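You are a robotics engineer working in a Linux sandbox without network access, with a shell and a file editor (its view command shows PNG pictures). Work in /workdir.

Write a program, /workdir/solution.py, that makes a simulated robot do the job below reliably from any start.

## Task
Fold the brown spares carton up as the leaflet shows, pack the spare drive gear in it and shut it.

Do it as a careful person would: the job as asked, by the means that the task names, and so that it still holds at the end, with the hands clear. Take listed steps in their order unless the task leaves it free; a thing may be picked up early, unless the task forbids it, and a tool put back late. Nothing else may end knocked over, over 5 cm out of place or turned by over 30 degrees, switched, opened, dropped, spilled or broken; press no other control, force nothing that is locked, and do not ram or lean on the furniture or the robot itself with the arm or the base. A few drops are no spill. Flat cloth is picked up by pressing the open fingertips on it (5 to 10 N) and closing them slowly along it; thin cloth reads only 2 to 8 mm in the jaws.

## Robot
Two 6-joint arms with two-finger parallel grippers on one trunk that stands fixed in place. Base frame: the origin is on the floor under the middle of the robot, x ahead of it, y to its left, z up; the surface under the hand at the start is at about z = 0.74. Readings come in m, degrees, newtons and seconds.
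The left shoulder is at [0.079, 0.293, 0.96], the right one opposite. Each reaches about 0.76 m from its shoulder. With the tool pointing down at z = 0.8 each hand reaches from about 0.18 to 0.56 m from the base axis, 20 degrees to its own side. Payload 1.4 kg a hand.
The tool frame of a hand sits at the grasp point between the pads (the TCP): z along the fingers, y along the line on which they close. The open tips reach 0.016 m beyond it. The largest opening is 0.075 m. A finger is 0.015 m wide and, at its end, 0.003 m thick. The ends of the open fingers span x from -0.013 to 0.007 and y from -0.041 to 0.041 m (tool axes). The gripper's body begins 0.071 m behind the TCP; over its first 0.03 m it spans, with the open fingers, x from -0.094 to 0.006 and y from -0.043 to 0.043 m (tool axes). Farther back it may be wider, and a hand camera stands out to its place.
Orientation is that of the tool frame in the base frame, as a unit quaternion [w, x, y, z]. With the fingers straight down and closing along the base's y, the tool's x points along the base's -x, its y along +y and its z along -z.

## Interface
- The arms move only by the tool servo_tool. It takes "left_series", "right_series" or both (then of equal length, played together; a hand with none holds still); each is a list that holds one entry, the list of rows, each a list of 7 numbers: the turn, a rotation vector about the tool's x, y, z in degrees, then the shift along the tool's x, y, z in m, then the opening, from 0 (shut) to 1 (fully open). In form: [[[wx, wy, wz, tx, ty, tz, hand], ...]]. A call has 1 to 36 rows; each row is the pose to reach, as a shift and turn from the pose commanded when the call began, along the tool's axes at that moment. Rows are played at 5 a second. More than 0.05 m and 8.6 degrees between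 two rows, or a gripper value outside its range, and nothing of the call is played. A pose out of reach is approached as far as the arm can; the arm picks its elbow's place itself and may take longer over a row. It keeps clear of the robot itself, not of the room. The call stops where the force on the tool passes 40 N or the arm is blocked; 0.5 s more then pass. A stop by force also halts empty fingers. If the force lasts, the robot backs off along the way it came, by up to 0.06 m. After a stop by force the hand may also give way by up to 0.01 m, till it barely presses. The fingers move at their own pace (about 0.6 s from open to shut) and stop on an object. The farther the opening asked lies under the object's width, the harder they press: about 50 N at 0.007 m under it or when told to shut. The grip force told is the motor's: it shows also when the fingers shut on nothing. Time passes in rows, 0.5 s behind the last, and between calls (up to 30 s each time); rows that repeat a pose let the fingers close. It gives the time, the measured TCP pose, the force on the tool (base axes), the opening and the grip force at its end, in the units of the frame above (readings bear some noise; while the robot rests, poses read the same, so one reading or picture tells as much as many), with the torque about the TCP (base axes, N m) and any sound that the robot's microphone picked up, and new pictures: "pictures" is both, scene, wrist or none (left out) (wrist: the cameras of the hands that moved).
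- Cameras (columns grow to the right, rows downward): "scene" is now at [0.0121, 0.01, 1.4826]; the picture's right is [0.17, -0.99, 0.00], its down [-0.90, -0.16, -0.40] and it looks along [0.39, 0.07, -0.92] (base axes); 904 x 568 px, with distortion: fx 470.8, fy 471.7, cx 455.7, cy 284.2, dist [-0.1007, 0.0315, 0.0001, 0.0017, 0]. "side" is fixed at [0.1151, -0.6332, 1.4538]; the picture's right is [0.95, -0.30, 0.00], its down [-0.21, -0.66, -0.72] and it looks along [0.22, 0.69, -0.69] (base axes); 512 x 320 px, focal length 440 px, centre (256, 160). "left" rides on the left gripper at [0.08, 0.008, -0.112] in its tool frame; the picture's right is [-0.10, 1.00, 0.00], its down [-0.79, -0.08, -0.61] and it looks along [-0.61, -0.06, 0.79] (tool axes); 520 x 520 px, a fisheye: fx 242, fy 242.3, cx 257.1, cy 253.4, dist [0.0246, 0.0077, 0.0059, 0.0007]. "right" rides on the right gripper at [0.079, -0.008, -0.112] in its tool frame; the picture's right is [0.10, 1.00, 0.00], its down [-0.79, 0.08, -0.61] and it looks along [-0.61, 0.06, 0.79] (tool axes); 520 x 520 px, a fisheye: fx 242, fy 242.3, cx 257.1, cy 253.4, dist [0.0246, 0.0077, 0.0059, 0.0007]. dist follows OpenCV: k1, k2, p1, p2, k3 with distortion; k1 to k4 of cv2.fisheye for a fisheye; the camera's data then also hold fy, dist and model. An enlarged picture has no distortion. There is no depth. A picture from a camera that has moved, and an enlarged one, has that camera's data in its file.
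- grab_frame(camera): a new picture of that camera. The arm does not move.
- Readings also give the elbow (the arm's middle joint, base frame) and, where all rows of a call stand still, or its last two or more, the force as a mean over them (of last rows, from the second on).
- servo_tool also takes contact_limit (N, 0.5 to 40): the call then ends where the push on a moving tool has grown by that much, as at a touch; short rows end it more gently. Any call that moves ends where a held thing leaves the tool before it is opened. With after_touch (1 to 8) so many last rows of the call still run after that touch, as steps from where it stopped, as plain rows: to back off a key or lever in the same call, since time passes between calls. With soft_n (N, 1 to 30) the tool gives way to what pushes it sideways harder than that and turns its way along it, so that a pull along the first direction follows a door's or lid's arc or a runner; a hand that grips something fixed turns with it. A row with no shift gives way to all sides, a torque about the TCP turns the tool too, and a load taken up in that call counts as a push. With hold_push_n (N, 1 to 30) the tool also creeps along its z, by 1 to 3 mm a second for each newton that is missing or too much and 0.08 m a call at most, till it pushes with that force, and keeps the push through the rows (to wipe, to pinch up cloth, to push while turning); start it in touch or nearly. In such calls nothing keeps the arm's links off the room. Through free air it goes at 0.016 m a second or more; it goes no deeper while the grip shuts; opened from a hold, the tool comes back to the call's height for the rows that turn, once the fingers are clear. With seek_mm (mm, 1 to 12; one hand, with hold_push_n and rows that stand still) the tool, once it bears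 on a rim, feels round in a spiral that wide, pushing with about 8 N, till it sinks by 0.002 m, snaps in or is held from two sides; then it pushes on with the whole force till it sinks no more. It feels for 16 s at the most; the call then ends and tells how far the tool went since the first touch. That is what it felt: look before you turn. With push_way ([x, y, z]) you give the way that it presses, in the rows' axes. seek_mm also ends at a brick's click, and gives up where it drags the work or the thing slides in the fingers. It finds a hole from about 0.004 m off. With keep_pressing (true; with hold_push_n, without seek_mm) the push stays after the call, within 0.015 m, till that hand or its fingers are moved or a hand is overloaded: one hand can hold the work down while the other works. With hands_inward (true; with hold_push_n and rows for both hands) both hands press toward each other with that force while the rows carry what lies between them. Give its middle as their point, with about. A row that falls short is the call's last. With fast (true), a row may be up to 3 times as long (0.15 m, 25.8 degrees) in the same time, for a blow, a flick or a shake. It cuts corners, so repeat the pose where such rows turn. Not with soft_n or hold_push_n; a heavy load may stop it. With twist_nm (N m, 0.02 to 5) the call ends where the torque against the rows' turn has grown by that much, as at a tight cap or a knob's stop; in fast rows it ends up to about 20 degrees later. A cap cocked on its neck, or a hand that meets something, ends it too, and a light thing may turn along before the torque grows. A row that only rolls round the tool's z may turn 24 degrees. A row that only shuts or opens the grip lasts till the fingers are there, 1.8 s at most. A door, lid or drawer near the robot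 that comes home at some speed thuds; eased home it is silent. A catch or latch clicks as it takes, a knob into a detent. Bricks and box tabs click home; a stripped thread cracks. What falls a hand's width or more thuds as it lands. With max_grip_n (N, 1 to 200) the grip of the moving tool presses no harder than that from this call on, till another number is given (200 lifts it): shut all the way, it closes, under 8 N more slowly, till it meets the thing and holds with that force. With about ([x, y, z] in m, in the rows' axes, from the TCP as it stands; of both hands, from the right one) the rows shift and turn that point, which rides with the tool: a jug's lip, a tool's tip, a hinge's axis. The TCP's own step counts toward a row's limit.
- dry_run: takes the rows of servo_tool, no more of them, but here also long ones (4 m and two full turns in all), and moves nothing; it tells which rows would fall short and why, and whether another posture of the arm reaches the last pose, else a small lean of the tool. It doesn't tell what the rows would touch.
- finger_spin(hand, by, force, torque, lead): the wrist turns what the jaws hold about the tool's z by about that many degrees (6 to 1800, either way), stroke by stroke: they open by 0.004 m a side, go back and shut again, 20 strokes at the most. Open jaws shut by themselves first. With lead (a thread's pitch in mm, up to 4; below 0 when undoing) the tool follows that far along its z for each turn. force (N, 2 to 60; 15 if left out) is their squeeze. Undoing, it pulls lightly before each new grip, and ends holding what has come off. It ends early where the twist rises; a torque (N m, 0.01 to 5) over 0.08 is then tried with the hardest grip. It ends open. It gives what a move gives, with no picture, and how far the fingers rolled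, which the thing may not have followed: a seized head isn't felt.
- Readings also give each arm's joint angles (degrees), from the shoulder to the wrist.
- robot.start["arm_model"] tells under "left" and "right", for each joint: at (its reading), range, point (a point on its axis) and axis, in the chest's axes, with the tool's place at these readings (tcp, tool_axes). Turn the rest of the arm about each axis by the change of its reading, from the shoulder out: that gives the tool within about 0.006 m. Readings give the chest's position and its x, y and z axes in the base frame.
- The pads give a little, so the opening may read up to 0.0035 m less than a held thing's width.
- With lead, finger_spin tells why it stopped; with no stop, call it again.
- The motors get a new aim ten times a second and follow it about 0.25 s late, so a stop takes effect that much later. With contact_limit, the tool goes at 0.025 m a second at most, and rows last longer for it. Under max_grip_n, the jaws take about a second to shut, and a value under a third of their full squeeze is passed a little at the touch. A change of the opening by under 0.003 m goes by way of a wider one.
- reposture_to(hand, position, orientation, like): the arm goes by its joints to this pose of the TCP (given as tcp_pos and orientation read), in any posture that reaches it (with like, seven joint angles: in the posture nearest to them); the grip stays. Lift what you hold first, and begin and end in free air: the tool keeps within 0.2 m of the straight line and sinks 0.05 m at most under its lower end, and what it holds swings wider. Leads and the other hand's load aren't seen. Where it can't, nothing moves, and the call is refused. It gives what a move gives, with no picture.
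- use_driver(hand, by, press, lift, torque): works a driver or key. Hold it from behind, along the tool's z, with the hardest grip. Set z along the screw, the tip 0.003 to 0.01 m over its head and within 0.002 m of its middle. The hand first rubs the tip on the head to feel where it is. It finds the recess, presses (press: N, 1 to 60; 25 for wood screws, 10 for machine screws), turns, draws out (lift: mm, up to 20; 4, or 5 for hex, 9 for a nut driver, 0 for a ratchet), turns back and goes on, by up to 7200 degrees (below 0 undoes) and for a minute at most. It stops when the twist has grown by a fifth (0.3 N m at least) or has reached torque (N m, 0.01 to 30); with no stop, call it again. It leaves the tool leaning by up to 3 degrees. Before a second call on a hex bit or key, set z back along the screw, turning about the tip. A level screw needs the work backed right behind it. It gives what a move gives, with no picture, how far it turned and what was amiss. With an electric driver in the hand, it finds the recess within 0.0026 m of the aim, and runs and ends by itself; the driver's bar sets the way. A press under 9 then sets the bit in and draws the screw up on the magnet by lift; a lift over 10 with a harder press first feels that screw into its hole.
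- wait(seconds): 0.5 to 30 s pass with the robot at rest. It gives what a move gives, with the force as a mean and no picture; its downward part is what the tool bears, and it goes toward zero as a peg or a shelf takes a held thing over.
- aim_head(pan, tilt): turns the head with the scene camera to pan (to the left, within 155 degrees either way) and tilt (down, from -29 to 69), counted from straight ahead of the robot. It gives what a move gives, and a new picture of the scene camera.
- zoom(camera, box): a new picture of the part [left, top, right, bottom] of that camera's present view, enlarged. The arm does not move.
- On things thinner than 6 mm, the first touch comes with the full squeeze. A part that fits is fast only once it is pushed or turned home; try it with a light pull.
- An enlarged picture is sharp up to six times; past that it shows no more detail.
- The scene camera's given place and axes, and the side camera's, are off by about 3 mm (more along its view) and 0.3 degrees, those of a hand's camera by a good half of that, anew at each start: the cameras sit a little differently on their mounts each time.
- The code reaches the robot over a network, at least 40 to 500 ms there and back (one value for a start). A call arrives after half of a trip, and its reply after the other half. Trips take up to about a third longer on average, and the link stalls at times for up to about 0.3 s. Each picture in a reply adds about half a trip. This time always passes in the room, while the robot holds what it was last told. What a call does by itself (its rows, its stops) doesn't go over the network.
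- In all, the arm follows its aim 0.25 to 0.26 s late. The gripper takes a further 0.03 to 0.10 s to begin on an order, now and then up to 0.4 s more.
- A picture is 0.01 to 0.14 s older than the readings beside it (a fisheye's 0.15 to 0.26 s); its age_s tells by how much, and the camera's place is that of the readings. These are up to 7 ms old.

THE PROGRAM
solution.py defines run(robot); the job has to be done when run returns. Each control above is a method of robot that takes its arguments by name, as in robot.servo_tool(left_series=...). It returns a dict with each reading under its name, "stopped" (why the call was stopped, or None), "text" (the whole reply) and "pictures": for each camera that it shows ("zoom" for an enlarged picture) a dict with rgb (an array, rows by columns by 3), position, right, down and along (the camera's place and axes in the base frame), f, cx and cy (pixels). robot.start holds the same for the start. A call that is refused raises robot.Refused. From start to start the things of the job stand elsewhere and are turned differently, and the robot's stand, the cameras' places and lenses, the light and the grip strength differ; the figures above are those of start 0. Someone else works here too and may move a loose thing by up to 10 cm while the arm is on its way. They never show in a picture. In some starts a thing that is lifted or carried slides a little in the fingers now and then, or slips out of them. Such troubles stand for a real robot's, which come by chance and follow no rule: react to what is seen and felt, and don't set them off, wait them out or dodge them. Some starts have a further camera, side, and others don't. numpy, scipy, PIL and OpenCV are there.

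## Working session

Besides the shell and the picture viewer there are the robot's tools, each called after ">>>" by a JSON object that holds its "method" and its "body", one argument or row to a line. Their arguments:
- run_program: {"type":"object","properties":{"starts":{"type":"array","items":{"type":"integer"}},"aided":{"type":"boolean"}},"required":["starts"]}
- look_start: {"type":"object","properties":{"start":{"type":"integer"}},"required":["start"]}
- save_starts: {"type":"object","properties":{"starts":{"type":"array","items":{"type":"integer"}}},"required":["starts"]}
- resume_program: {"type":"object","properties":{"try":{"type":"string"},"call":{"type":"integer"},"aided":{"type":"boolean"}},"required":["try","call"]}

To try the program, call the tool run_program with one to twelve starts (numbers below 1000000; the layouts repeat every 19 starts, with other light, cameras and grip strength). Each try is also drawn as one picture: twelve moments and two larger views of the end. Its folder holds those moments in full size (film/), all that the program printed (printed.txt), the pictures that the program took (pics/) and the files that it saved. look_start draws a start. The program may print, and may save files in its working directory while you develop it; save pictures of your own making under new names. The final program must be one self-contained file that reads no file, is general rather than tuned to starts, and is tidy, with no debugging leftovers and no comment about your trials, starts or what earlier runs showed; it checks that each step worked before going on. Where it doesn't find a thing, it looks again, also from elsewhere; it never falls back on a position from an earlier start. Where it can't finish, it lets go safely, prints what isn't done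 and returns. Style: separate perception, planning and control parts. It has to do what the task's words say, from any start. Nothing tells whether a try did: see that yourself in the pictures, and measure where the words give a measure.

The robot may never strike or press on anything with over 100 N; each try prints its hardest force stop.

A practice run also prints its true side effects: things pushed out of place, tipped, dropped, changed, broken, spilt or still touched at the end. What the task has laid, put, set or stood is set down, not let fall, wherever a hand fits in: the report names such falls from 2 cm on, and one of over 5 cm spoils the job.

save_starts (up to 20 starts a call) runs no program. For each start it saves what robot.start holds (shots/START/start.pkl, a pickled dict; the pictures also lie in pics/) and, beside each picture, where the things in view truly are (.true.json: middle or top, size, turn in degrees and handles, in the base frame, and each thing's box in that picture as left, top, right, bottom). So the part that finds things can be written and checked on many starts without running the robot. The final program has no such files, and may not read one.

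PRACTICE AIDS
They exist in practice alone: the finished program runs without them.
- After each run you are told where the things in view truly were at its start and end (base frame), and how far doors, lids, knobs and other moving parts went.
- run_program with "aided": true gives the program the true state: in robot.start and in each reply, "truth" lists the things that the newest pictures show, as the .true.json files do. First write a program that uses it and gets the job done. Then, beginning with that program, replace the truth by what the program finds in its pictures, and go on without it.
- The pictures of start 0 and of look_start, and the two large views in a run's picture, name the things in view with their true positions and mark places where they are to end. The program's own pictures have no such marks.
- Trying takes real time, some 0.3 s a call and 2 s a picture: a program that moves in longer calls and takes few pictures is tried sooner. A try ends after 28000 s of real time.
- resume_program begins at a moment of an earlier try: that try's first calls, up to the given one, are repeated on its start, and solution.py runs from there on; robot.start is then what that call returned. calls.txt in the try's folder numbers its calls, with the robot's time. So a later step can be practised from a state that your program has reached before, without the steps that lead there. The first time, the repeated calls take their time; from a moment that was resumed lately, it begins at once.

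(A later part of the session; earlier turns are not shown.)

>>> {"method": "run_program", "body": {
  "starts": [13,8],
  "aided": true
}}

```text
start 13: the program ran to its end; ended at 178 s after 72 calls; force stops 0; side effects: spares carton is still touched; picture: runs/039_start13/film.png
truly, at the start (base frame, m): brown spares carton middle [0.319, -0.048, 0.741], turned -177.0 degrees; spare drive gear middle [0.301, 0.349, 0.759], turned 88.0 degrees; brown spares carton inside top [0.319, -0.05, 0.743], turned -177.0 degrees; brown spares carton right side middle [0.215, -0.054, 0.741], turned to -0.0 degrees (shut 90.0, open 0.0); brown spares carton back wall middle [0.323, -0.137, 0.741], turned to -0.0 degrees (shut 90.0, open 0.0); brown spares carton right back ear middle [0.22, -0.141, 0.741], turned to 0.0 degrees (shut 90.0, open 0.0); brown spares carton front wall middle [0.314, 0.041, 0.741], turned to -0.0 degrees (shut 90.0, open 0.0); brown spares carton right front ear middle [0.211, 0.034, 0.741], turned to -0.0 degrees (shut 90.0, open 0.0); brown spares carton wall top middle [0.313, 0.072, 0.741], turned to -0.0 degrees (shut 90.0, open 0.0); brown spares carton inner wall middle [0.311, 0.102, 0.741], turned to -0.0 degrees (shut 90.0, open 0.0); brown spares carton left side middle [0.423, -0.043, 0.741], turned to -0.0 degrees (shut 90.0, open 0.0); brown spares carton lid middle [0.328, -0.221, 0.741], turned to -0.0 degrees (shut 90.0, open 0.0); brown spares carton left back ear middle [0.427, -0.13, 0.741], turned to 0.0 degrees (shut 90.0, open 0.0); brown spares carton right lid wing middle [0.236, -0.229, 0.741], turned to 0.0 degrees (shut 90.0, open 0.0); brown spares carton left front ear middle [0.418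, 0.045, 0.741], turned to -0.0 degrees (shut 90.0, open 0.0); brown spares carton left lid wing middle [0.42, -0.219, 0.741], turned to 0.0 degrees (shut 90.0, open 0.0)
truly, at the end (base frame, m): brown spares carton middle [0.359, -0.001, 0.741], turned 180.0 degrees; spare drive gear middle [0.301, 0.349, 0.759], turned 88.0 degrees; brown spares carton inside top [0.359, -0.003, 0.743], turned 180.0 degrees; brown spares carton right side middle [0.255, -0.001, 0.742], turned to 0.1 degrees (shut 90.0, open 0.0); brown spares carton right back ear middle [0.255, -0.089, 0.742], turned to 0.8 degrees (shut 90.0, open 0.0); brown spares carton right front ear middle [0.255, 0.086, 0.742], turned to 0.2 degrees (shut 90.0, open 0.0); brown spares carton back wall middle [0.359, -0.091, 0.741], turned to 0.0 degrees (shut 90.0, open 0.0); brown spares carton front wall middle [0.359, 0.088, 0.742], turned to 0.9 degrees (shut 90.0, open 0.0); brown spares carton right lid wing middle [0.266, -0.177, 0.742], turned to -0.0 degrees (shut 90.0, open 0.0); brown spares carton wall top middle [0.359, 0.119, 0.742], turned to 0.5 degrees (shut 90.0, open 0.0); brown spares carton left side middle [0.439, -0.002, 0.769], turned to 82.6 degrees (shut 90.0, open 0.0); brown spares carton lid middle [0.358, -0.175, 0.742], turned to 0.1 degrees (shut 90.0, open 0.0); brown spares carton inner wall middle [0.359, 0.149, 0.743], turned to 0.3 degrees (shut 90.0, open 0.0); brown spares carton left back ear middle [0.439, -0.089, 0.769], turned to -0.6 degrees (shut 90.0, open 0.0); brown spares carton left front ear middle [0.439, 0.086, 0.769], turned to -0.6 degrees (shut 90.0, open 0.0); brown spares carton lid flap middle [0.358, -0.254, 0.742], turned to -0.0 degrees (shut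 90.0, open 0.0)
truly, parts that move: brown spares carton right side turns from 90 (shut) to 0 (open) degrees: -0 at the start, -0 to 0.1 on the way, 0.1 at the end; brown spares carton back wall turns from 90 (shut) to 0 (open) degrees: -0 at the start, -0 to 1.2 on the way, 0 at the end; brown spares carton right back ear turns from 90 (shut) to 0 (open) degrees: 0 at the start, 0 to 0.8 on the way, 0.8 at the end; brown spares carton front wall turns from 90 (shut) to 0 (open) degrees: -0 at the start, -0 to 2 on the way, 0.9 at the end; brown spares carton right front ear turns from 90 (shut) to 0 (open) degrees: -0 at the start, -0 to 0.2 on the way, 0.2 at the end; brown spares carton wall top turns from 90 (shut) to 0 (open) degrees: -0 at the start, -0 to 0.9 on the way, 0.5 at the end; brown spares carton inner wall turns from 90 (shut) to 0 (open) degrees: -0 at the start, -0 to 0.7 on the way, 0.3 at the end; brown spares carton left side turns from 90 (shut) to 0 (open) degrees: -0 at the start, -0 to 140.5 on the way, 82.6 at the end
uch right 2.1 11.5
[16] squeezed tip [  -3.4 -175.2    0.7] off [1.5 2.3 1.4] F [-1.1 -4.4 -0.3] w 45.4 tip [ -4.5 276.1  -0.2] off [ 0.4 -1.1  0.5] F [1.7 5.  1.5] w 45.4 | @=(319, -50, 742, 183, 0)
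[17] moved tip [  -0.2 -176.2    7. ] off [4.4 1.5 0.4] F [-0.2 -3.5  0.1] w 45.4 tip [ -4.3 275.4   6.1] off [ 0.7 -1.9 -0.3] F [-3.1  6.5 -2.5] w 45.4 | FW=2 WT=1 IW=1 BW=1 LID=1 @=(308, -3, 742, 181, 0)
[20] slid [298.3   3.8 180.3] | FW=0 WT=0 IW=0 BW=0 LID=0 @=(308, 2, 742, 180, 0)
calibration [1.4 1.4 1.4 1.4 0.5 0.5 1.4 1.1 1.1 1.4 1.9 1.5 1.  1.  1.9 1.7] [(array([ 0.3,  0.7, -0.3,  3.7,  2.1,  0.1]), array([ 1.3, -2.6, -0.7]), array([  78. ,    8.9, -109.7])), (array([ 0.2, -0.5,  0.9,  1.4, -0.1, -2.3]), array([-0.2,  2.7, -0.1]), array([  79.3,   -6.4, -112.7]))] [-10.6  -0.4  -5.5   0.   -0.4   0.5] [296.6   3.  180.7]
[28] seen [297.2   2.6 180.6] {} |
  cpu 2.6
[29] CHECKPOINT after arrange call 29 | @=(308, 2, 742, 180, 0)
   touch left 1.9 4.7
[35] tilted 51.3 | LS=34 @=(309, 2, 741, 180, 0)
[38] seen [292.    2.3 180.6] {('side', -1): 12} | LS=13 @=(304, 2, 741, 180, 0)
   touch left 0.8 3.5
[44] tilted 50.0 | LS=49 @=(305, 2, 741, 180, 0)
[47] seen [285.7   3.  180.9] {('side', -1): 21} | LS=24 @=(297, 3, 742, 181, 0)
[52] bent tip [-51.  -29.9  21.9] off [-4.8  3.   3.1] F [-1.4 -0.7 12.6] w 40.5 | LFE=-6 LBE=-6 LS=138 @=(297, 3, 741, 181, 0)
[57] seen [286.1   3.8 181. ] {('side', -1): 82} | LFE=-1 LBE=-1 LS=83 @=(298, 4, 741, 181, 0)
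  cpu 0.8
[58] CHECKPOINT after far_side call 58 | LFE=-1 LBE=-1 LS=83 @=(298, 4, 741, 181, 0)
   touch right 1.4 9.1
   touch left -1.5 10.8
[63] squeezed tip [  -4.3 -174.5    0.2] off [0.6 2.9 0.9] F [ 0.4 -6.6 -2.6] w 45.4 tip [ -4.6 275.4  -0.3] off [ 0.3 -1.8  0.4] F [-0.3  4.3  2.7] w 45.4 | @=(298, 2, 742, 181, 0)
[64] moved tip [  -1.5 -175.2    7.5] off [3.2 2.3 1.1] F [ 2.7 -6.1  0.8] w 45.4 tip [  5.2 274.7   6. ] off [ 0.3 -2.5 -0.4] F [1.4 4.6 1.3] w 45.4 | FW=2 BW=1 LID=2 @=(358, -1, 742, 180, 1)
[68] seen [347.1  -1.3 180. ] {} | RBE=1 FW=1 BW=0 LID=0 @=(359, -1, 742, 180, 0)
[68] slid [347.1  -1.3 180. ] |
   touch left 1.8 8.2
  NOTE 72 None ["left hand out of reach, approached as far as the arm can: row 3 (row 3: the arm would meet the robot's body; short by 0.004 m and 1.0 degrees)"]
[72] FAILED Trouble('a move was cut short') ['run:1446', 'near_side:1254', 'raise_side:1234', 'break_crease:1222', 'move:679', 'play:1432', 'play:671'] | LFE=-1 LBE=-1 RBE=1 LS=83 FW=1 @=(359, -1, 741, 180, 0)

start 8: the program ran to its end; ended at 174 s after 70 calls; force stops 0; side effects: none; picture: runs/039_start8/film.png
truly, at the start (base frame, m): brown spares carton middle [0.36, -0.005, 0.741], turned -156.0 degrees; spare drive gear middle [0.487, 0.202, 0.759], turned -17.0 degrees; brown spares carton inside top [0.361, -0.007, 0.743], turned -156.0 degrees; brown spares carton right back ear middle [0.3, -0.127, 0.741], turned to 0.0 degrees (shut 90.0, open 0.0); brown spares carton back wall middle [0.396, -0.087, 0.741], turned to -0.0 degrees (shut 90.0, open 0.0); brown spares carton right side middle [0.265, -0.047, 0.741], turned to -0.0 degrees (shut 90.0, open 0.0); brown spares carton right lid wing middle [0.346, -0.203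, 0.741], turned to 0.0 degrees (shut 90.0, open 0.0); brown spares carton lid middle [0.43, -0.164, 0.741], turned to -0.0 degrees (shut 90.0, open 0.0); brown spares carton right front ear middle [0.23, 0.034, 0.741], turned to -0.0 degrees (shut 90.0, open 0.0); brown spares carton front wall middle [0.324, 0.077, 0.741], turned to -0.0 degrees (shut 90.0, open 0.0); brown spares carton left back ear middle [0.491, -0.044, 0.741], turned to 0.0 degrees (shut 90.0, open 0.0); brown spares carton left side middle [0.456, 0.037, 0.741], turned to -0.0 degrees (shut 90.0, open 0.0); brown spares carton wall top middle [0.312, 0.105, 0.741], turned to -0.0 degrees (shut 90.0, open 0.0); brown spares carton left lid wing middle [0.515, -0.13, 0.741], turned to 0.0 degrees (shut 90.0, open 0.0); brown spares carton lid flap middle [0.461, -0.236, 0.741], turned to -0.0 degrees (shut 90.0, open 0.0); brown spares carton inner wall middle [0.3, 0.133, 0.741], turned to -0.0 degrees (shut 90.0, open 0.0)
truly, at the end (base frame, m): brown spares carton middle [0.354, 0.007, 0.741], turned -179.0 degrees; spare drive gear middle [0.487, 0.202, 0.759], turned -17.0 degrees; brown spares carton inside top [0.354, 0.005, 0.743], turned -179.0 degrees; brown spares carton right side middle [0.25, 0.006, 0.742], turned to 0.1 degrees (shut 90.0, open 0.0); brown spares carton right back ear middle [0.251, -0.082, 0.742], turned to 0.8 degrees (shut 90.0, open 0.0); brown spares carton right front ear middle [0.25, 0.093, 0.742], turned to 0.2 degrees (shut 90.0, open 0.0); brown spares carton back wall middle [0.355, -0.083, 0.741], turned to 0.0 degrees (shut 90.0, open 0.0); brown spares carton front wall middle [0.354, 0.096, 0.742], turned to 0.6 degrees (shut 90.0, open 0.0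); brown spares carton right lid wing middle [0.264, -0.17, 0.742], turned to 0.0 degrees (shut 90.0, open 0.0); brown spares carton wall top middle [0.353, 0.127, 0.742], turned to 0.4 degrees (shut 90.0, open 0.0); brown spares carton left side middle [0.434, 0.007, 0.769], turned to 83.1 degrees (shut 90.0, open 0.0); brown spares carton inner wall middle [0.353, 0.157, 0.743], turned to 0.2 degrees (shut 90.0, open 0.0); brown spares carton lid middle [0.356, -0.167, 0.742], turned to 0.1 degrees (shut 90.0, open 0.0); brown spares carton left back ear middle [0.435, -0.08, 0.769], turned to -0.7 degrees (shut 90.0, open 0.0); brown spares carton left front ear middle [0.434, 0.095, 0.769], turned to -0.7 degrees (shut 90.0, open 0.0); brown spares carton lid flap middle [0.357, -0.246, 0.742], turned to -0.0 degrees (shut 90.0, open 0.0)
truly, parts that move: brown spares carton right back ear turns from 90 (shut) to 0 (open) degrees: 0 at the start, 0 to 0.8 on the way, 0.8 at the end; brown spares carton back wall turns from 90 (shut) to 0 (open) degrees: -0 at the start, -0 to 1.5 on the way, 0 at the end; brown spares carton right side turns from 90 (shut) to 0 (open) degrees: -0 at the start, -0 to 0.1 on the way, 0.1 at the end; brown spares carton right lid wing turns from 90 (shut) to 0 (open) degrees: 0 at the start, 0 to 0 on the way, 0 at the end; brown spares carton lid turns from 90 (shut) to 0 (open) degrees: -0 at the start, -0.2 to 1.9 on the way, 0.1 at the end; brown spares carton right front ear turns from 90 (shut) to 0 (open) degrees: -0 at the start, -0 to 0.2 on the way, 0.2 at the end; brown spares carton front wall turns from 90 (shut) to 0 (open) degrees: -0 at the start, -0 to 2 on the way, 0.6 at the end; brown spares carton left back ear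 turns from 90 (shut) to 0 (open) degrees: 0 at the start, -14.3 to 0.8 on the way, -0.7 at the end
h right -5.6 5.4
[14] squeezed tip [  -4.  -175.4    0.6] off [0.7 2.1 1.2] F [ 0.7 -5.7  0. ] w 45.4 tip [  4.5 276.2   0.7] off [-0.4 -1.2  1.3] F [-3.7  7.5  0.4] w 45.4 | @=(359, -6, 742, 204, 0)
[15] moved tip [  -0.7 -177.2    6.7] off [3.9 0.6 0.1] F [ 1.  -5.3  0.2] w 45.4 tip [  4.7 277.    6.4] off [-0.2 -0.5 -0.3] F [-2.8  6.4 -2.1] w 45.4 | LBE=1 FW=2 BW=1 LID=1 @=(296, 2, 742, 181, 1)
[18] slid [298.1   2.7 180.5] | RBE=1 FW=1 BW=0 LID=0 @=(297, 2, 742, 181, 0)
calibration [ 1.2  1.7  2.1  0.9  1.1  0.8  1.9  1.   2.2 14.2  2.1  1.5  1.8  0.9  1.7  2.4] [(array([ 0.3, -0.6,  0.9, -0.3, -1. ,  6.1]), array([-0. , -1.4, -0.5]), array([  80.5,    8.6, -113.8])), (array([-0.2, -0.3,  0.4,  2.4,  1.9, -2. ]), array([ 1.3,  2.7, -2.2]), array([  78.8,   -6.4, -112.4]))] [-13.4  -8.    0.   -0.2  -0.2  -0.4] [291.1  -3.8 180.3]
[26] seen [291.8  -4.4 180.3] {} |
  cpu 2.5
[27] CHECKPOINT after arrange call 27 | LBE=1 RBE=1 FW=1 @=(297, 2, 742, 181, 0)
   touch left 2.8 6.7
[33] tilted 50.8 | LS=35 FW=0 @=(297, 2, 741, 181, 0)
[36] seen [285.2  -5.6 180.8] {('side', -1): 12} | LS=13 @=(291, 1, 741, 181, 0)
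   touch left -0.3 6.0
[43] tilted 50.0 | LS=48 @=(292, 1, 741, 181, 0)
[46] seen [280.3  -6.1 180.7] {('side', -1): 21} | LS=23 @=(286, 1, 742, 181, 0)
[51] bent tip [-51.4 -31.8  22.4] off [-5.   1.1  3.6] F [-1.7 -0.3 12.7] w 41.0 | LFE=-9 LBE=-9 LS=140 @=(286, 1, 741, 181, 0)
[56] seen [280.6  -6.3 180.9] {('side', -1): 83} | LFE=-1 LBE=-1 LS=83
  cpu 0.8
[57] CHECKPOINT after far_side call 57 | LFE=-1 LBE=-1 RBE=1 LS=83 @=(286, 1, 741, 181, 0)
   touch left -0.9 7.5
   touch right -0.3 5.6
[61] squeezed tip [  -4.5 -175.8   -0.5] off [0.3 1.6 0.2] F [ 2.  -4.8  1.8] w 45.4 tip [ -5.3 274.7   0.2] off [-0.3 -2.3  0.9] F [2.7 5.4 2. ] w 45.0 | @=(286, 0, 742, 182, 0)
[62] moved tip [  -4.1 -175.     7.4] off [0.6 2.5 1. ] F [ 3.7 -4.8  0.9] w 45.4 tip [  5.9 274.6   8.3] off [ 0.9 -2.1  2. ] F [3.9 4.4 0.2] w 44.6 | FW=2 BW=2 LID=2 @=(353, 7, 742, 181, 1)
[66] seen [347.6  -0.9 179.9] {} | FW=1 BW=0 LID=0 @=(353, 7, 742, 180, 0)
[66] slid [347.6  -0.9 179.9] |
   touch left 2.7 7.4
  NOTE 70 None ["left hand out of reach, approached as far as the arm can: row 3 (row 3: the arm would meet the robot's body; short by 0.006 m and 1.0 degrees)"]
[70] FAILED Trouble('a move was cut short') ['run:1446', 'near_side:1254', 'raise_side:1234', 'break_crease:1222', 'move:679', 'play:1432', 'play:671'] | LFE=-1 LBE=-1 RBE=1 LS=83 FW=1 @=(354, 7, 741, 181, 0)
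```

```bash
cd /workdir && grep -a "camera z" runs/039_start13/printed.txt | cut -c1-600; wc -l src/*
```

```text
camera z 872.0 right hand would fall short: row 1, 2, 3, 4, 5, 6, 7, 8, 9, 10, 11, 12, 13, 14, 15, 16 (row 1: the arm would meet the other arm; short by 0.052 m and 
camera z 912.0 right hand would fall short: row 1, 2, 3, 4, 5, 6, 7, 8, 9, 10, 11, 12, 13, 14, 15, 16 (row 1: the arm would meet the other arm; short by 0.029 m and 
camera z 952.0 right hand would fall short: row 2, 3, 4, 5, 6, 7, 8, 9, 10, 11, 12, 13, 14, 15, 16 (row 2: the arm would meet the other arm; short by 0.005 m and 0.0
camera z 992.0 right hand would fall short: row 4, 5, 6, 7, 8, 9, 10, 11, 12, 13, 14, 15, 16 (row 4: the arm would meet the other arm; short by 0.013 m and 0.0 degre
camera z 1032.0 right hand would fall short: row 3, 4, 5, 6, 7, 8, 9, 10, 11, 12, 13, 14, 15, 16 (row 3: the arm would meet the other arm; short by 0.004 m and 0.0 de
  176 src/a_geometry.py
  238 src/b_perception.py
  329 src/c_control.py
  318 src/d_planning.py
  318 src/e_job.py
   69 src/z_harness.py
    9 src/zz_exp.py
 1457 total
```

```bash
cd /workdir && cat src/a_geometry.py src/c_control.py
```

```text
"""Fold a mailer carton up from its flat blank, pack a gear in it and shut it.

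Lengths are in mm, angles in degrees, forces in N; poses are 4 x 4 matrices.
The carton's own axes: origin under the middle of its floor, y towards the lid,
x across, z up.  The parts: geometry, perception, control, planning, the job.
"""
from collections import namedtuple

import cv2
import numpy as np
from scipy.optimize import least_squares
from scipy.spatial.transform import Rotation

# ================================================================== geometry

X, Y, Z = np.eye(3)
TABLE = 740.0
CARD = 3.0
OPEN = 75.0


class Trouble(Exception):
    """A step of the job could not be done."""


class Slipped(Trouble):
    """What the fingers held has left them."""


def unit(vector):
    return vector / np.linalg.norm(vector, axis=-1, keepdims=True)


def cos_sin(angle):
    return np.cos(np.radians(angle)), np.sin(np.radians(angle))


def wrapped(angle):
    return (angle + 180) % 360 - 180


def rotation(vector):
    return cv2.Rodrigues(np.radians(np.asarray(vector, float)))[0]


def rotation_vector(matrix):
    return Rotation.from_matrix(matrix).as_rotvec(degrees=True)


def pose_of(axes=np.eye(3), place=(0, 0, 0)):
    pose = np.eye(4)
    pose[:3, :3], pose[:3, 3] = axes, place
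    return pose


def turn_about(point, vector, shift=0.0):
    axes = rotation(vector)
    return pose_of(axes, point - axes @ point + shift)


def carried(pose, points):
    return np.asarray(points, float) @ pose[:3, :3].T + pose[:3, 3]


def difference(pose, base):
    """The shift and turn, in base axes, that lead from base to pose."""
    return np.r_[pose[:3, 3] - base[:3, 3], rotation_vector(pose[:3, :3] @ base[:3, :3].T)]


def nudged(pose, step):
    return pose_of(rotation(step[3:]) @ pose[:3, :3], pose[:3, 3] + step[:3])


Panel = namedtuple('Panel', 'parent way crease outline')


def design_panels():
    """The blank: each panel's parent, the way it extends from it, its crease and outline."""
    def both_halves(half):
        return half + [(-x, y) for x, y in reversed(half)]

    panels = {
        'floor': (None, Y, 0, both_halves([(76.5, -61.5), (76.5, 61.5)])),
        'front wall': ('floor', -Y, 61.5, both_halves([(77.5, -116.6), (77.5, -61.5)])),
        'wall top': ('front wall', -Y, 116.6, both_halves([(73.5, -123.4), (73.5, -116.6)])),
        'inner wall': ('wall top', -Y, 123.4, both_halves([(70.5, -175.5), (73.5, -123.4)])),
        'back wall': ('floor', Y, 61.5, both_halves([(76.5, 61.5), (76.5, 116.6)])),
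        'lid': ('back wall', Y, 116.6, both_halves([(72.3, 116.6), (72.3, 229.6)])),
        'flap': ('lid', Y, 229.6, both_halves([(67.5, 229.6), (56.5, 275.3)])),
    }
    side = [(76.5, -58.2), (131.5, -58.2), (131.5, 58.2), (76.5, 58.2)]
    ear = [(79, 58.2), (130, 58.2), (130, 97.5), (120, 117.3), (79, 117.3)]
    wing = [(72, 122.5), (81, 124), (91, 130), (100, 140.5), (109, 154.5), (119, 173),
            (119, 203.5), (72, 222)]
    for s in (1, -1):
        panels['side', s] = ('floor', s * X, 76.5, np.multiply(side, (s, 1)))
        panels['front ear', s] = (('side', s), -Y, 58.2, np.multiply(ear, (s, -1)))
        panels['back ear', s] = (('side', s), Y, 58.2, np.multiply(ear, (s, 1)))
        panels['wing', s] = ('lid', s * X, 72.0, np.multiply(wing, (s, 1)))
    for name, (parent, way, crease, outline) in panels.items():
        outline = np.array(outline, float)
        if cv2.contourArea(outline.astype('f'), oriented=True) < 0:
            outline = outline[::-1]
        panels[name] = Panel(parent, way, crease, outline)
    return panels


PANELS = design_panels()


def lineage(name):
    return [] if name == 'floor' else lineage(PANELS[name].parent) + [name]


def sides_of(outline):
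    """Start, direction, length and outward normal of each side of an outline."""
    run = np.roll(outline, -1, 0) - outline
    way = unit(run)
    return outline, way, np.linalg.norm(run, axis=1), way[:, ::-1] * (1, -1)


def within(outline, points, margin=0.0):
    start, _, _, normal = sides_of(outline)
    return (points[..., :2] @ normal.T - (start * normal).sum(1)).max(-1) < margin


def cut_edge(name, spacing=4.0):
    """Points along the cut edges of a panel, with their outward normals."""
    points, normals = [], []
    for start, way, length, normal in zip(*sides_of(PANELS[name].outline)):
        count = max(1, round((length - 2) / spacing))
        points += [start + way * (1 + (length - 2) * (i + .5) / count) for i in range(count)]
        normals += [normal] * count
    points, normals = np.array(points), np.array(normals)
    keep = np.ones(len(points), bool)
    for other, panel in PANELS.items():
        if panel.parent == name or other == PANELS[name].parent:
            keep &= ~within(panel.outline, points, 1.5)
    if name == 'inner wall':
        tab = (normals[:, 1] < -.9) & (np.abs(np.abs(points[:, 0]) - 41.5) < 16.5)
        points[tab, 1] -= 2.8
    return np.c_[points, 0 * keep][keep], np.c_[normals, 0 * keep][keep]


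CUT_EDGES = {name: cut_edge(name) for name in PANELS}


class Carton:
    """Where the carton lies (x, y, yaw) and how far each crease is folded."""

    def __init__(self, place, folds=None):
        self.place = np.array(place, float)
        self.folds = dict(folds or dict.fromkeys(PANELS, 0.0))

    def copy(self):
        return Carton(self.place, self.folds)

    @property
    def pose(self):
        return pose_of(rotation(Z * self.place[2]), (*self.place[:2], TABLE))

    def panel_poses(self, base=None):
        """For each panel, the pose that takes its points from the flat blank to where they are."""
        poses = {None: self.pose if base is None else base}
        for name, panel in PANELS.items():
            point, axis = self.crease(name)
            poses[name] = poses[panel.parent] @ turn_about(point, axis * self.folds[name])
        del poses[None]
        return poses

    @staticmethod
    def crease(name):
        panel = PANELS[name]
        return panel.way * panel.crease + Z * CARD / 2, np.cross(panel.way, Z)


# =================================================================== control

JOINTS = [0, 1, 3, 4, 5, 6]
STIFFNESS = np.array([250, 330, 330, 20, 14, 10]) * 1e3      # N mm a radian
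SINK = .07                                                  # mm a newton, unseen by the motors
USUAL_POSTURE = np.array([0, 15, 115, 50, 90, 0.0])
NO_LOAD = np.zeros(6)
BODY = 172                                                  # a hand stays this far ahead

# Where a hand is to be, how wide it is open, what force and torque it is to put on
# what it touches, and the fewest rows in which it gets there.
Aim = namedtuple('Aim', 'pose width load rows', defaults=(NO_LOAD, 1))


def tool_reading(reading, name):
    w, *vector = reading[name + '_orientation']
    return pose_of(Rotation.from_quat([*vector, w]).as_matrix(),
                   np.multiply(reading[name + '_tcp_pos'], 1e3))


class Arm:
    """One arm: its kinematics, and how its true pose differs from the one that is read.

    The errors are an offset and a gain for each joint, and a shift of the base.
    """

    DOUBT = np.array([1, 1.5, 1.5, 3, 3, 4] + [.015] * 5 + [.003] + [1.5] * 3)
    SCATTER = np.array([.7] * 3 + [.2] * 3)

    def __init__(self, name, start):
        model = start['arm_model'][name]
        chest = pose_of(np.transpose(start['chest axes']), np.multiply(start['chest position'], 1e3))
        self.name, self.side = name, 1 if name == 'left' else -1
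        self.zero, self.limits = np.array(model['at'])[JOINTS], np.array(model['range'])[JOINTS]
        self.points = carried(chest, np.array(model['point'])[JOINTS] * 1e3)
        self.axes = unit(np.array(model['axis'])[JOINTS] @ chest[:3, :3].T)
        axes = Rotation.from_matrix(np.transpose(model['tool_axes'])).as_matrix()
        self.tool = chest @ pose_of(axes, np.multiply(model['tcp'], 1e3))
        self.errors = np.zeros(len(self.DOUBT))
        self.mount = np.linalg.inv(tool_reading(start, name)) @ camera_pose(start['pictures'][name])
        self.drawn_mount, self.brightest = self.mount, start['pictures'][name]['rgb'][..., 1]
        self.accept(start)

    def chain(self, joints):
        """The tool's pose and its Jacobian (mm and radians for each radian)."""
        pose, points, axes = np.eye(4), [], []
        for point, axis, angle in zip(self.points, self.axes, joints - self.zero):
            points.append(carried(pose, point))
            axes.append(pose[:3, :3] @ axis)
            pose = pose @ turn_about(point, axis * angle)
        pose = pose @ self.tool
        return pose, np.c_[np.cross(axes, pose[:3, 3] - points), axes].T

    def solve(self, pose, joints=None):
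        """The joint angles for a pose, near the given ones; None if it is out of reach."""
        if joints is None:
            way = pose[:3, 3] - self.points[0]
            joints = np.r_[self.axes[0, 2] * np.degrees(np.arctan2(way[1], way[0])), USUAL_POSTURE[1:]]
            joints[5] = rotation_vector(self.chain(joints)[0][:3, :3].T @ pose[:3, :3]) @ (
                self.tool[:3, :3].T @ self.axes[5])
        weight = np.array([1, 1, 1, 200, 200, 200])
        for _ in range(40):
            reached, jacobian = self.chain(joints)
            miss = difference(pose, reached)
            miss = np.r_[miss[:3], np.radians(miss[3:])] * weight
            if np.linalg.norm(miss) < .02:
                return np.r_[joints[:5], wrapped(joints[5])]
            jacobian = jacobian * weight[:, None]
            step = np.degrees(np.linalg.solve(jacobian.T @ jacobian + 10 * np.eye(6), jacobian.T @ miss))
            joints = joints + step * min(1, 20 / np.abs(step).max())
        return None

    def margin(self, joints):
        if joints is None:
            return -np.inf
        return np.minimum(joints - self.limits[:, 0], self.limits[:, 1] - joints).min()

    def bias(self, joints, errors=None):
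        errors = self.errors if errors is None else errors
        return errors[:6] + errors[6:12] * (joints - USUAL_POSTURE)

    def true_pose(self, joints, errors=None):
        errors = self.errors if errors is None else errors
        pose = self.chain(joints + self.bias(joints, errors))[0]
        return nudged(pose, np.r_[errors[12:], 0, 0, 0])

    def joints_for(self, aim, near=None):
        """The joint angles to command so that the soft arm truly is at the aim, with its load."""
        joints = self.solve(nudged(aim.pose, np.r_[-self.errors[12:], 0, 0, 0]), near)
        if joints is None:
            return None
        give = np.degrees(self.chain(joints)[1].T @ aim.load / STIFFNESS)
        return joints - self.bias(joints - self.bias(joints)) + give

    def reaches(self, aim, margin=3):
        return self.margin(self.joints_for(aim)) > margin

    def read(self, reading):
        rough = np.array(reading[self.name + '_joint angles'])[JOINTS]
        exact = self.solve(tool_reading(reading, self.name), rough)
        self.joints = rough if exact is None else exact
        self.width = reading[self.name + '_width'] * 1e3
        self.felt = np.array(reading[self.name + '_force'])

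    def accept(self, reading):
        """Take the pose that is read as the one commanded."""
        self.read(reading)
        self.commanded = self.joints
        self.aim = Aim(self.pose, min(self.width, OPEN))

    @property
    def pose(self):
        return self.true_pose(self.joints)

    def correct(self, shift):
        """Take in that the hand truly is this far from where it was thought to be."""
        self.errors[12:] += shift
        self.aim = self.aim._replace(pose=nudged(self.aim.pose, np.r_[shift, 0, 0, 0]))

    def line_to(self, aims, stride, twist):
        """Rows (joints, width) along straight lines through the aims."""
        rows, last, joints = [], self.aim, self.commanded
        for aim in aims:
            step = difference(aim.pose, last.pose)
            count = int(np.ceil(max(np.linalg.norm(step[:3]) / stride,
                                    np.linalg.norm(step[3:]) / twist, aim.rows) - 1e-6))
            for share in np.arange(1, count + 1) / count:
                between = Aim(nudged(last.pose, step * share), aim.width,
                              last.load + (aim.load - last.load) * share)
                joints = self.joints_for(between, joints)
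                if self.margin(joints) < 0:
                    raise Trouble(f'the {self.name} hand cannot reach where it is needed')
                rows.append((joints, aim.width))
            last = aim
        return rows

    def swing_to(self, aim):
        """Rows that take the joints straight to an aim, bowed out where the robot's body is near."""
        goal = self.joints_for(aim)
        if self.margin(goal) < 0:
            raise Trouble(f'the {self.name} hand cannot reach where it is needed')
        path = np.linspace(self.commanded, goal, 9)
        lacks = np.array([BODY + 12 - self.nearest(joints, aim.width) for joints in path])
        lacks -= np.linspace(max(lacks[0], 0), max(lacks[-1], 0), 9)
        if lacks.max() < 1:
            return [(goal, aim.width)]
        path = [self.solve(nudged(self.chain(joints)[0], np.r_[X * max(lack, 0), 0, 0, 0]), joints)
                for joints, lack in zip(path[1:], lacks[1:])]
        return [(joints, aim.width) for joints in path if joints is not None]

    def nearest(self, joints, width):
        """How near the hand comes to the robot's axis, straight ahead of it."""
        hand = [(x, y * (width / 2 + 26), -57) for x in (-70, 6) for y in (1, -1)]
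        hand += [(x, y, -85) for x in (-94, 6) for y in (-43, 43)] + [(95, 0, -115)]
        return carried(self.chain(joints)[0], hand)[:, 0].min()

    def playable(self, rows):
        """The rows as (joints, pose to command, width), split where a step is too long."""
        result, joints, pose = [], self.commanded, self.chain(self.commanded)[0]
        for goal, width in rows:
            count = 1
            while True:
                path = [joints + (goal - joints) * (i + 1) / count for i in range(count)]
                poses = [self.chain(between)[0] for between in path]
                steps = np.array([difference(b, a) for a, b in zip([pose] + poses, poses)])
                excess = max(np.linalg.norm(steps[:, :3], axis=1).max() / 48,
                             np.linalg.norm(steps[:, 3:], axis=1).max() / 8.3)
                if excess < 1:
                    break
                count = max(count + 1, int(count * excess))
            result += [(q, p, width) for q, p in zip(path, poses)]
            joints, pose = goal, poses[-1]
        return result


class Head:
    """The scene camera and the error of its given pose."""

    DOUBT = np.array([4.0] * 3 + [.35] * 3)
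    SCATTER = np.array([.3] * 3 + [.02] * 3)
    mount = np.eye(4)

    def __init__(self):
        self.errors = np.zeros(6)

    def true_pose(self, given, errors=None):
        return nudged(given, self.errors if errors is None else errors)


# What an observer read, where its camera truly was in the carton's axes, how sure
# that is, and which of the carton's resting places it belongs to.
Sighting = namedtuple('Sighting', 'observer reading camera weight epoch')


def calibrate(observers, sightings, places):
    """Find the observers' errors and the carton's places that explain the sightings best."""
    ends = np.cumsum([len(observer.DOUBT) for observer in observers])
    doubt = np.concatenate([observer.DOUBT for observer in observers] + [(20, 20, 5)] * len(places))
    base = np.r_[np.zeros(ends[-1]), np.ravel(places)]

    def misses(scaled):
        *errors, moved = np.split(base + scaled * doubt, ends)
        result = [scaled]
        for seen in sightings:
            camera = Carton(moved.reshape(-1, 3)[seen.epoch]).pose @ seen.camera
            believed = seen.observer.true_pose(seen.reading, errors[observers.index(seen.observer)])
            result.append(seen.weight @ difference(camera @ np.linalg.inv(seen.observer.mount), believed))
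        return np.concatenate(result)

    start = np.r_[np.concatenate([o.errors / o.DOUBT for o in observers]), np.zeros(3 * len(places))]
    best = least_squares(misses, start, loss='soft_l1', f_scale=2.5, max_nfev=7)
    *errors, moved = np.split(base + best.x * doubt, ends)
    for observer, found in zip(observers, errors):
        observer.errors = found
    return list(moved.reshape(-1, 3)), best.fun[len(doubt):].reshape(-1, 6)


class Rig:
    """The two arms and the cameras, moved and read in true coordinates."""

    def __init__(self, robot):
        self.robot, self.reading = robot, robot.start
        self.left, self.right = (Arm(name, robot.start) for name in ('left', 'right'))
        self.arms, self.head = (self.left, self.right), Head()
        self.scene = robot.start['pictures']['scene']

    def note(self, reading):
        self.reading = reading
        for arm in self.arms:
            arm.read(reading)

    def play(self, rows, aims, settle=0, **options):
        tracks = {arm: arm.playable(track) for arm, track in rows.items()}
        length = max(map(len, tracks.values())) + settle
        tracks = {arm: track + track[-1:] * (length - len(track)) for arm, track in tracks.items()}
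        done = 0
        while done < length:
            series = {}
            for arm, track in tracks.items():
                back, series[arm] = np.linalg.inv(arm.chain(arm.commanded)[0]), []
                for _, pose, width in track[done:done + 36]:
                    step = difference(back @ pose, np.eye(4))
                    if np.linalg.norm(step[3:]) > 160:
                        break
                    series[arm].append([*step[3:], *step[:3] / 1e3, np.clip(width / OPEN, 0, 1)])
            count = min(map(len, series.values()))
            done += count
            last_call = {key: value for key, value in options.items() if key != 'pictures' or done == length}
            self.note(self.robot.servo_tool(
                **{arm.name + '_series': [np.array(s[:count]).tolist()] for arm, s in series.items()},
                **last_call))
            if self.reading['stopped'] or 'short by' in self.reading['text']:
                for arm in tracks:
                    arm.accept(self.reading)
                if 'left the tool' in str(self.reading['stopped']):
                    raise Slipped('a thing slipped out of the fingers')
                raise Trouble('a move was cut short')
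            for arm, track in tracks.items():
                arm.commanded = track[done - 1][0]
        for arm, aim in aims.items():
            arm.aim = aim

    def move(self, paths, stride=30, twist=7.5, **options):
        """Take each hand along straight lines through its aims."""
        self.play({arm: arm.line_to(aims, stride, twist) for arm, aims in paths.items()},
                  {arm: aims[-1] for arm, aims in paths.items()}, **options)

    def work(self, arm, aims, **options):
        """Go through the aims one by one, also where card slides out from between the fingers."""
        for aim in aims:
            try:
                self.move({arm: [aim]}, **options)
            except Slipped:
                self.move({arm: [aim]}, **options)
            say('  work', tipinfo(SITE[0], arm))

    def swing(self, aims, **options):
        """Take each hand to its aim by its joints, through free air."""
        self.play({arm: arm.swing_to(aim) for arm, aim in aims.items()}, aims, **options)

    def feel_for(self, aims):
        """Lower fingertips to aims that lie on a surface, and take its height as they find it."""
        self.move({arm: [raised(aim, 7)] for arm, aim in aims.items()})
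        free = {arm: arm.felt[2] for arm in aims}
        seeking = list(aims)
        for depth in (2.5, 5.5, 8.5, 12):
            self.move({arm: [raised(aims[arm], -depth)] for arm in seeking}, stride=6)
            for arm in list(seeking):
                push = arm.felt[2] - free[arm]
                above = lowest_tip(arm.pose, arm.width)[2] - lowest_tip(aims[arm].pose, aims[arm].width)[2]
                if push > 3 and above > 1 - depth:
                    arm.correct(-Z * (above + SINK * push))
                    print('   touch', arm.name, round(above + SINK * push, 1), round(push, 1))
                    seeking.remove(arm)
            if not seeking:
                return free
        raise Trouble('the table is not where it was seen')

    def hand_view(self, arm, doubt=(1.0, .25)):
        """The picture of a hand's camera that came with the last move."""
        picture = self.reading['pictures'][arm.name]
        return View(picture, arm.pose @ arm.mount, arm.pose[:3, 3], doubt)

    def scene_view(self, picture, doubt=(.5, .05)):
        given = camera_pose(picture)
        pose = self.head.true_pose(given)
        return View(picture, pose, pose[:3, 3], doubt)

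    def look(self):
        self.scene = self.robot.grab_frame(camera='scene')['pictures']['scene']
        return self.scene_view(self.scene)

    def look_closely(self, point, span):
        """An enlarged picture of the scene camera, about span wide around a point."""
        view = self.scene_view(self.scene)
        size = np.array(view.red.shape[::-1])
        half = size / size[0] * span / 2 * view.focal[0] / np.linalg.norm(point - view.pose[:3, 3])
        middle = np.clip(view.project(point), half, size - half)
        box = [int(v) for v in np.r_[middle - half, middle + half]]
        return self.scene_view(self.robot.zoom(camera='scene', box=box)['pictures']['zoom'])

    def check_mount(self, arm):
        """Correct the place of a hand's camera with a picture taken with the fingers open."""
        picture = self.reading['pictures'][arm.name]
        arm.brightest = np.maximum(arm.brightest, picture['rgb'][..., 1])
        shift = camera_shift(View(picture, arm.drawn_mount, None, (0, 0)), arm.brightest.astype('f'))
        arm.mount = nudged(arm.drawn_mount, np.r_[shift, 0, 0, 0])
```

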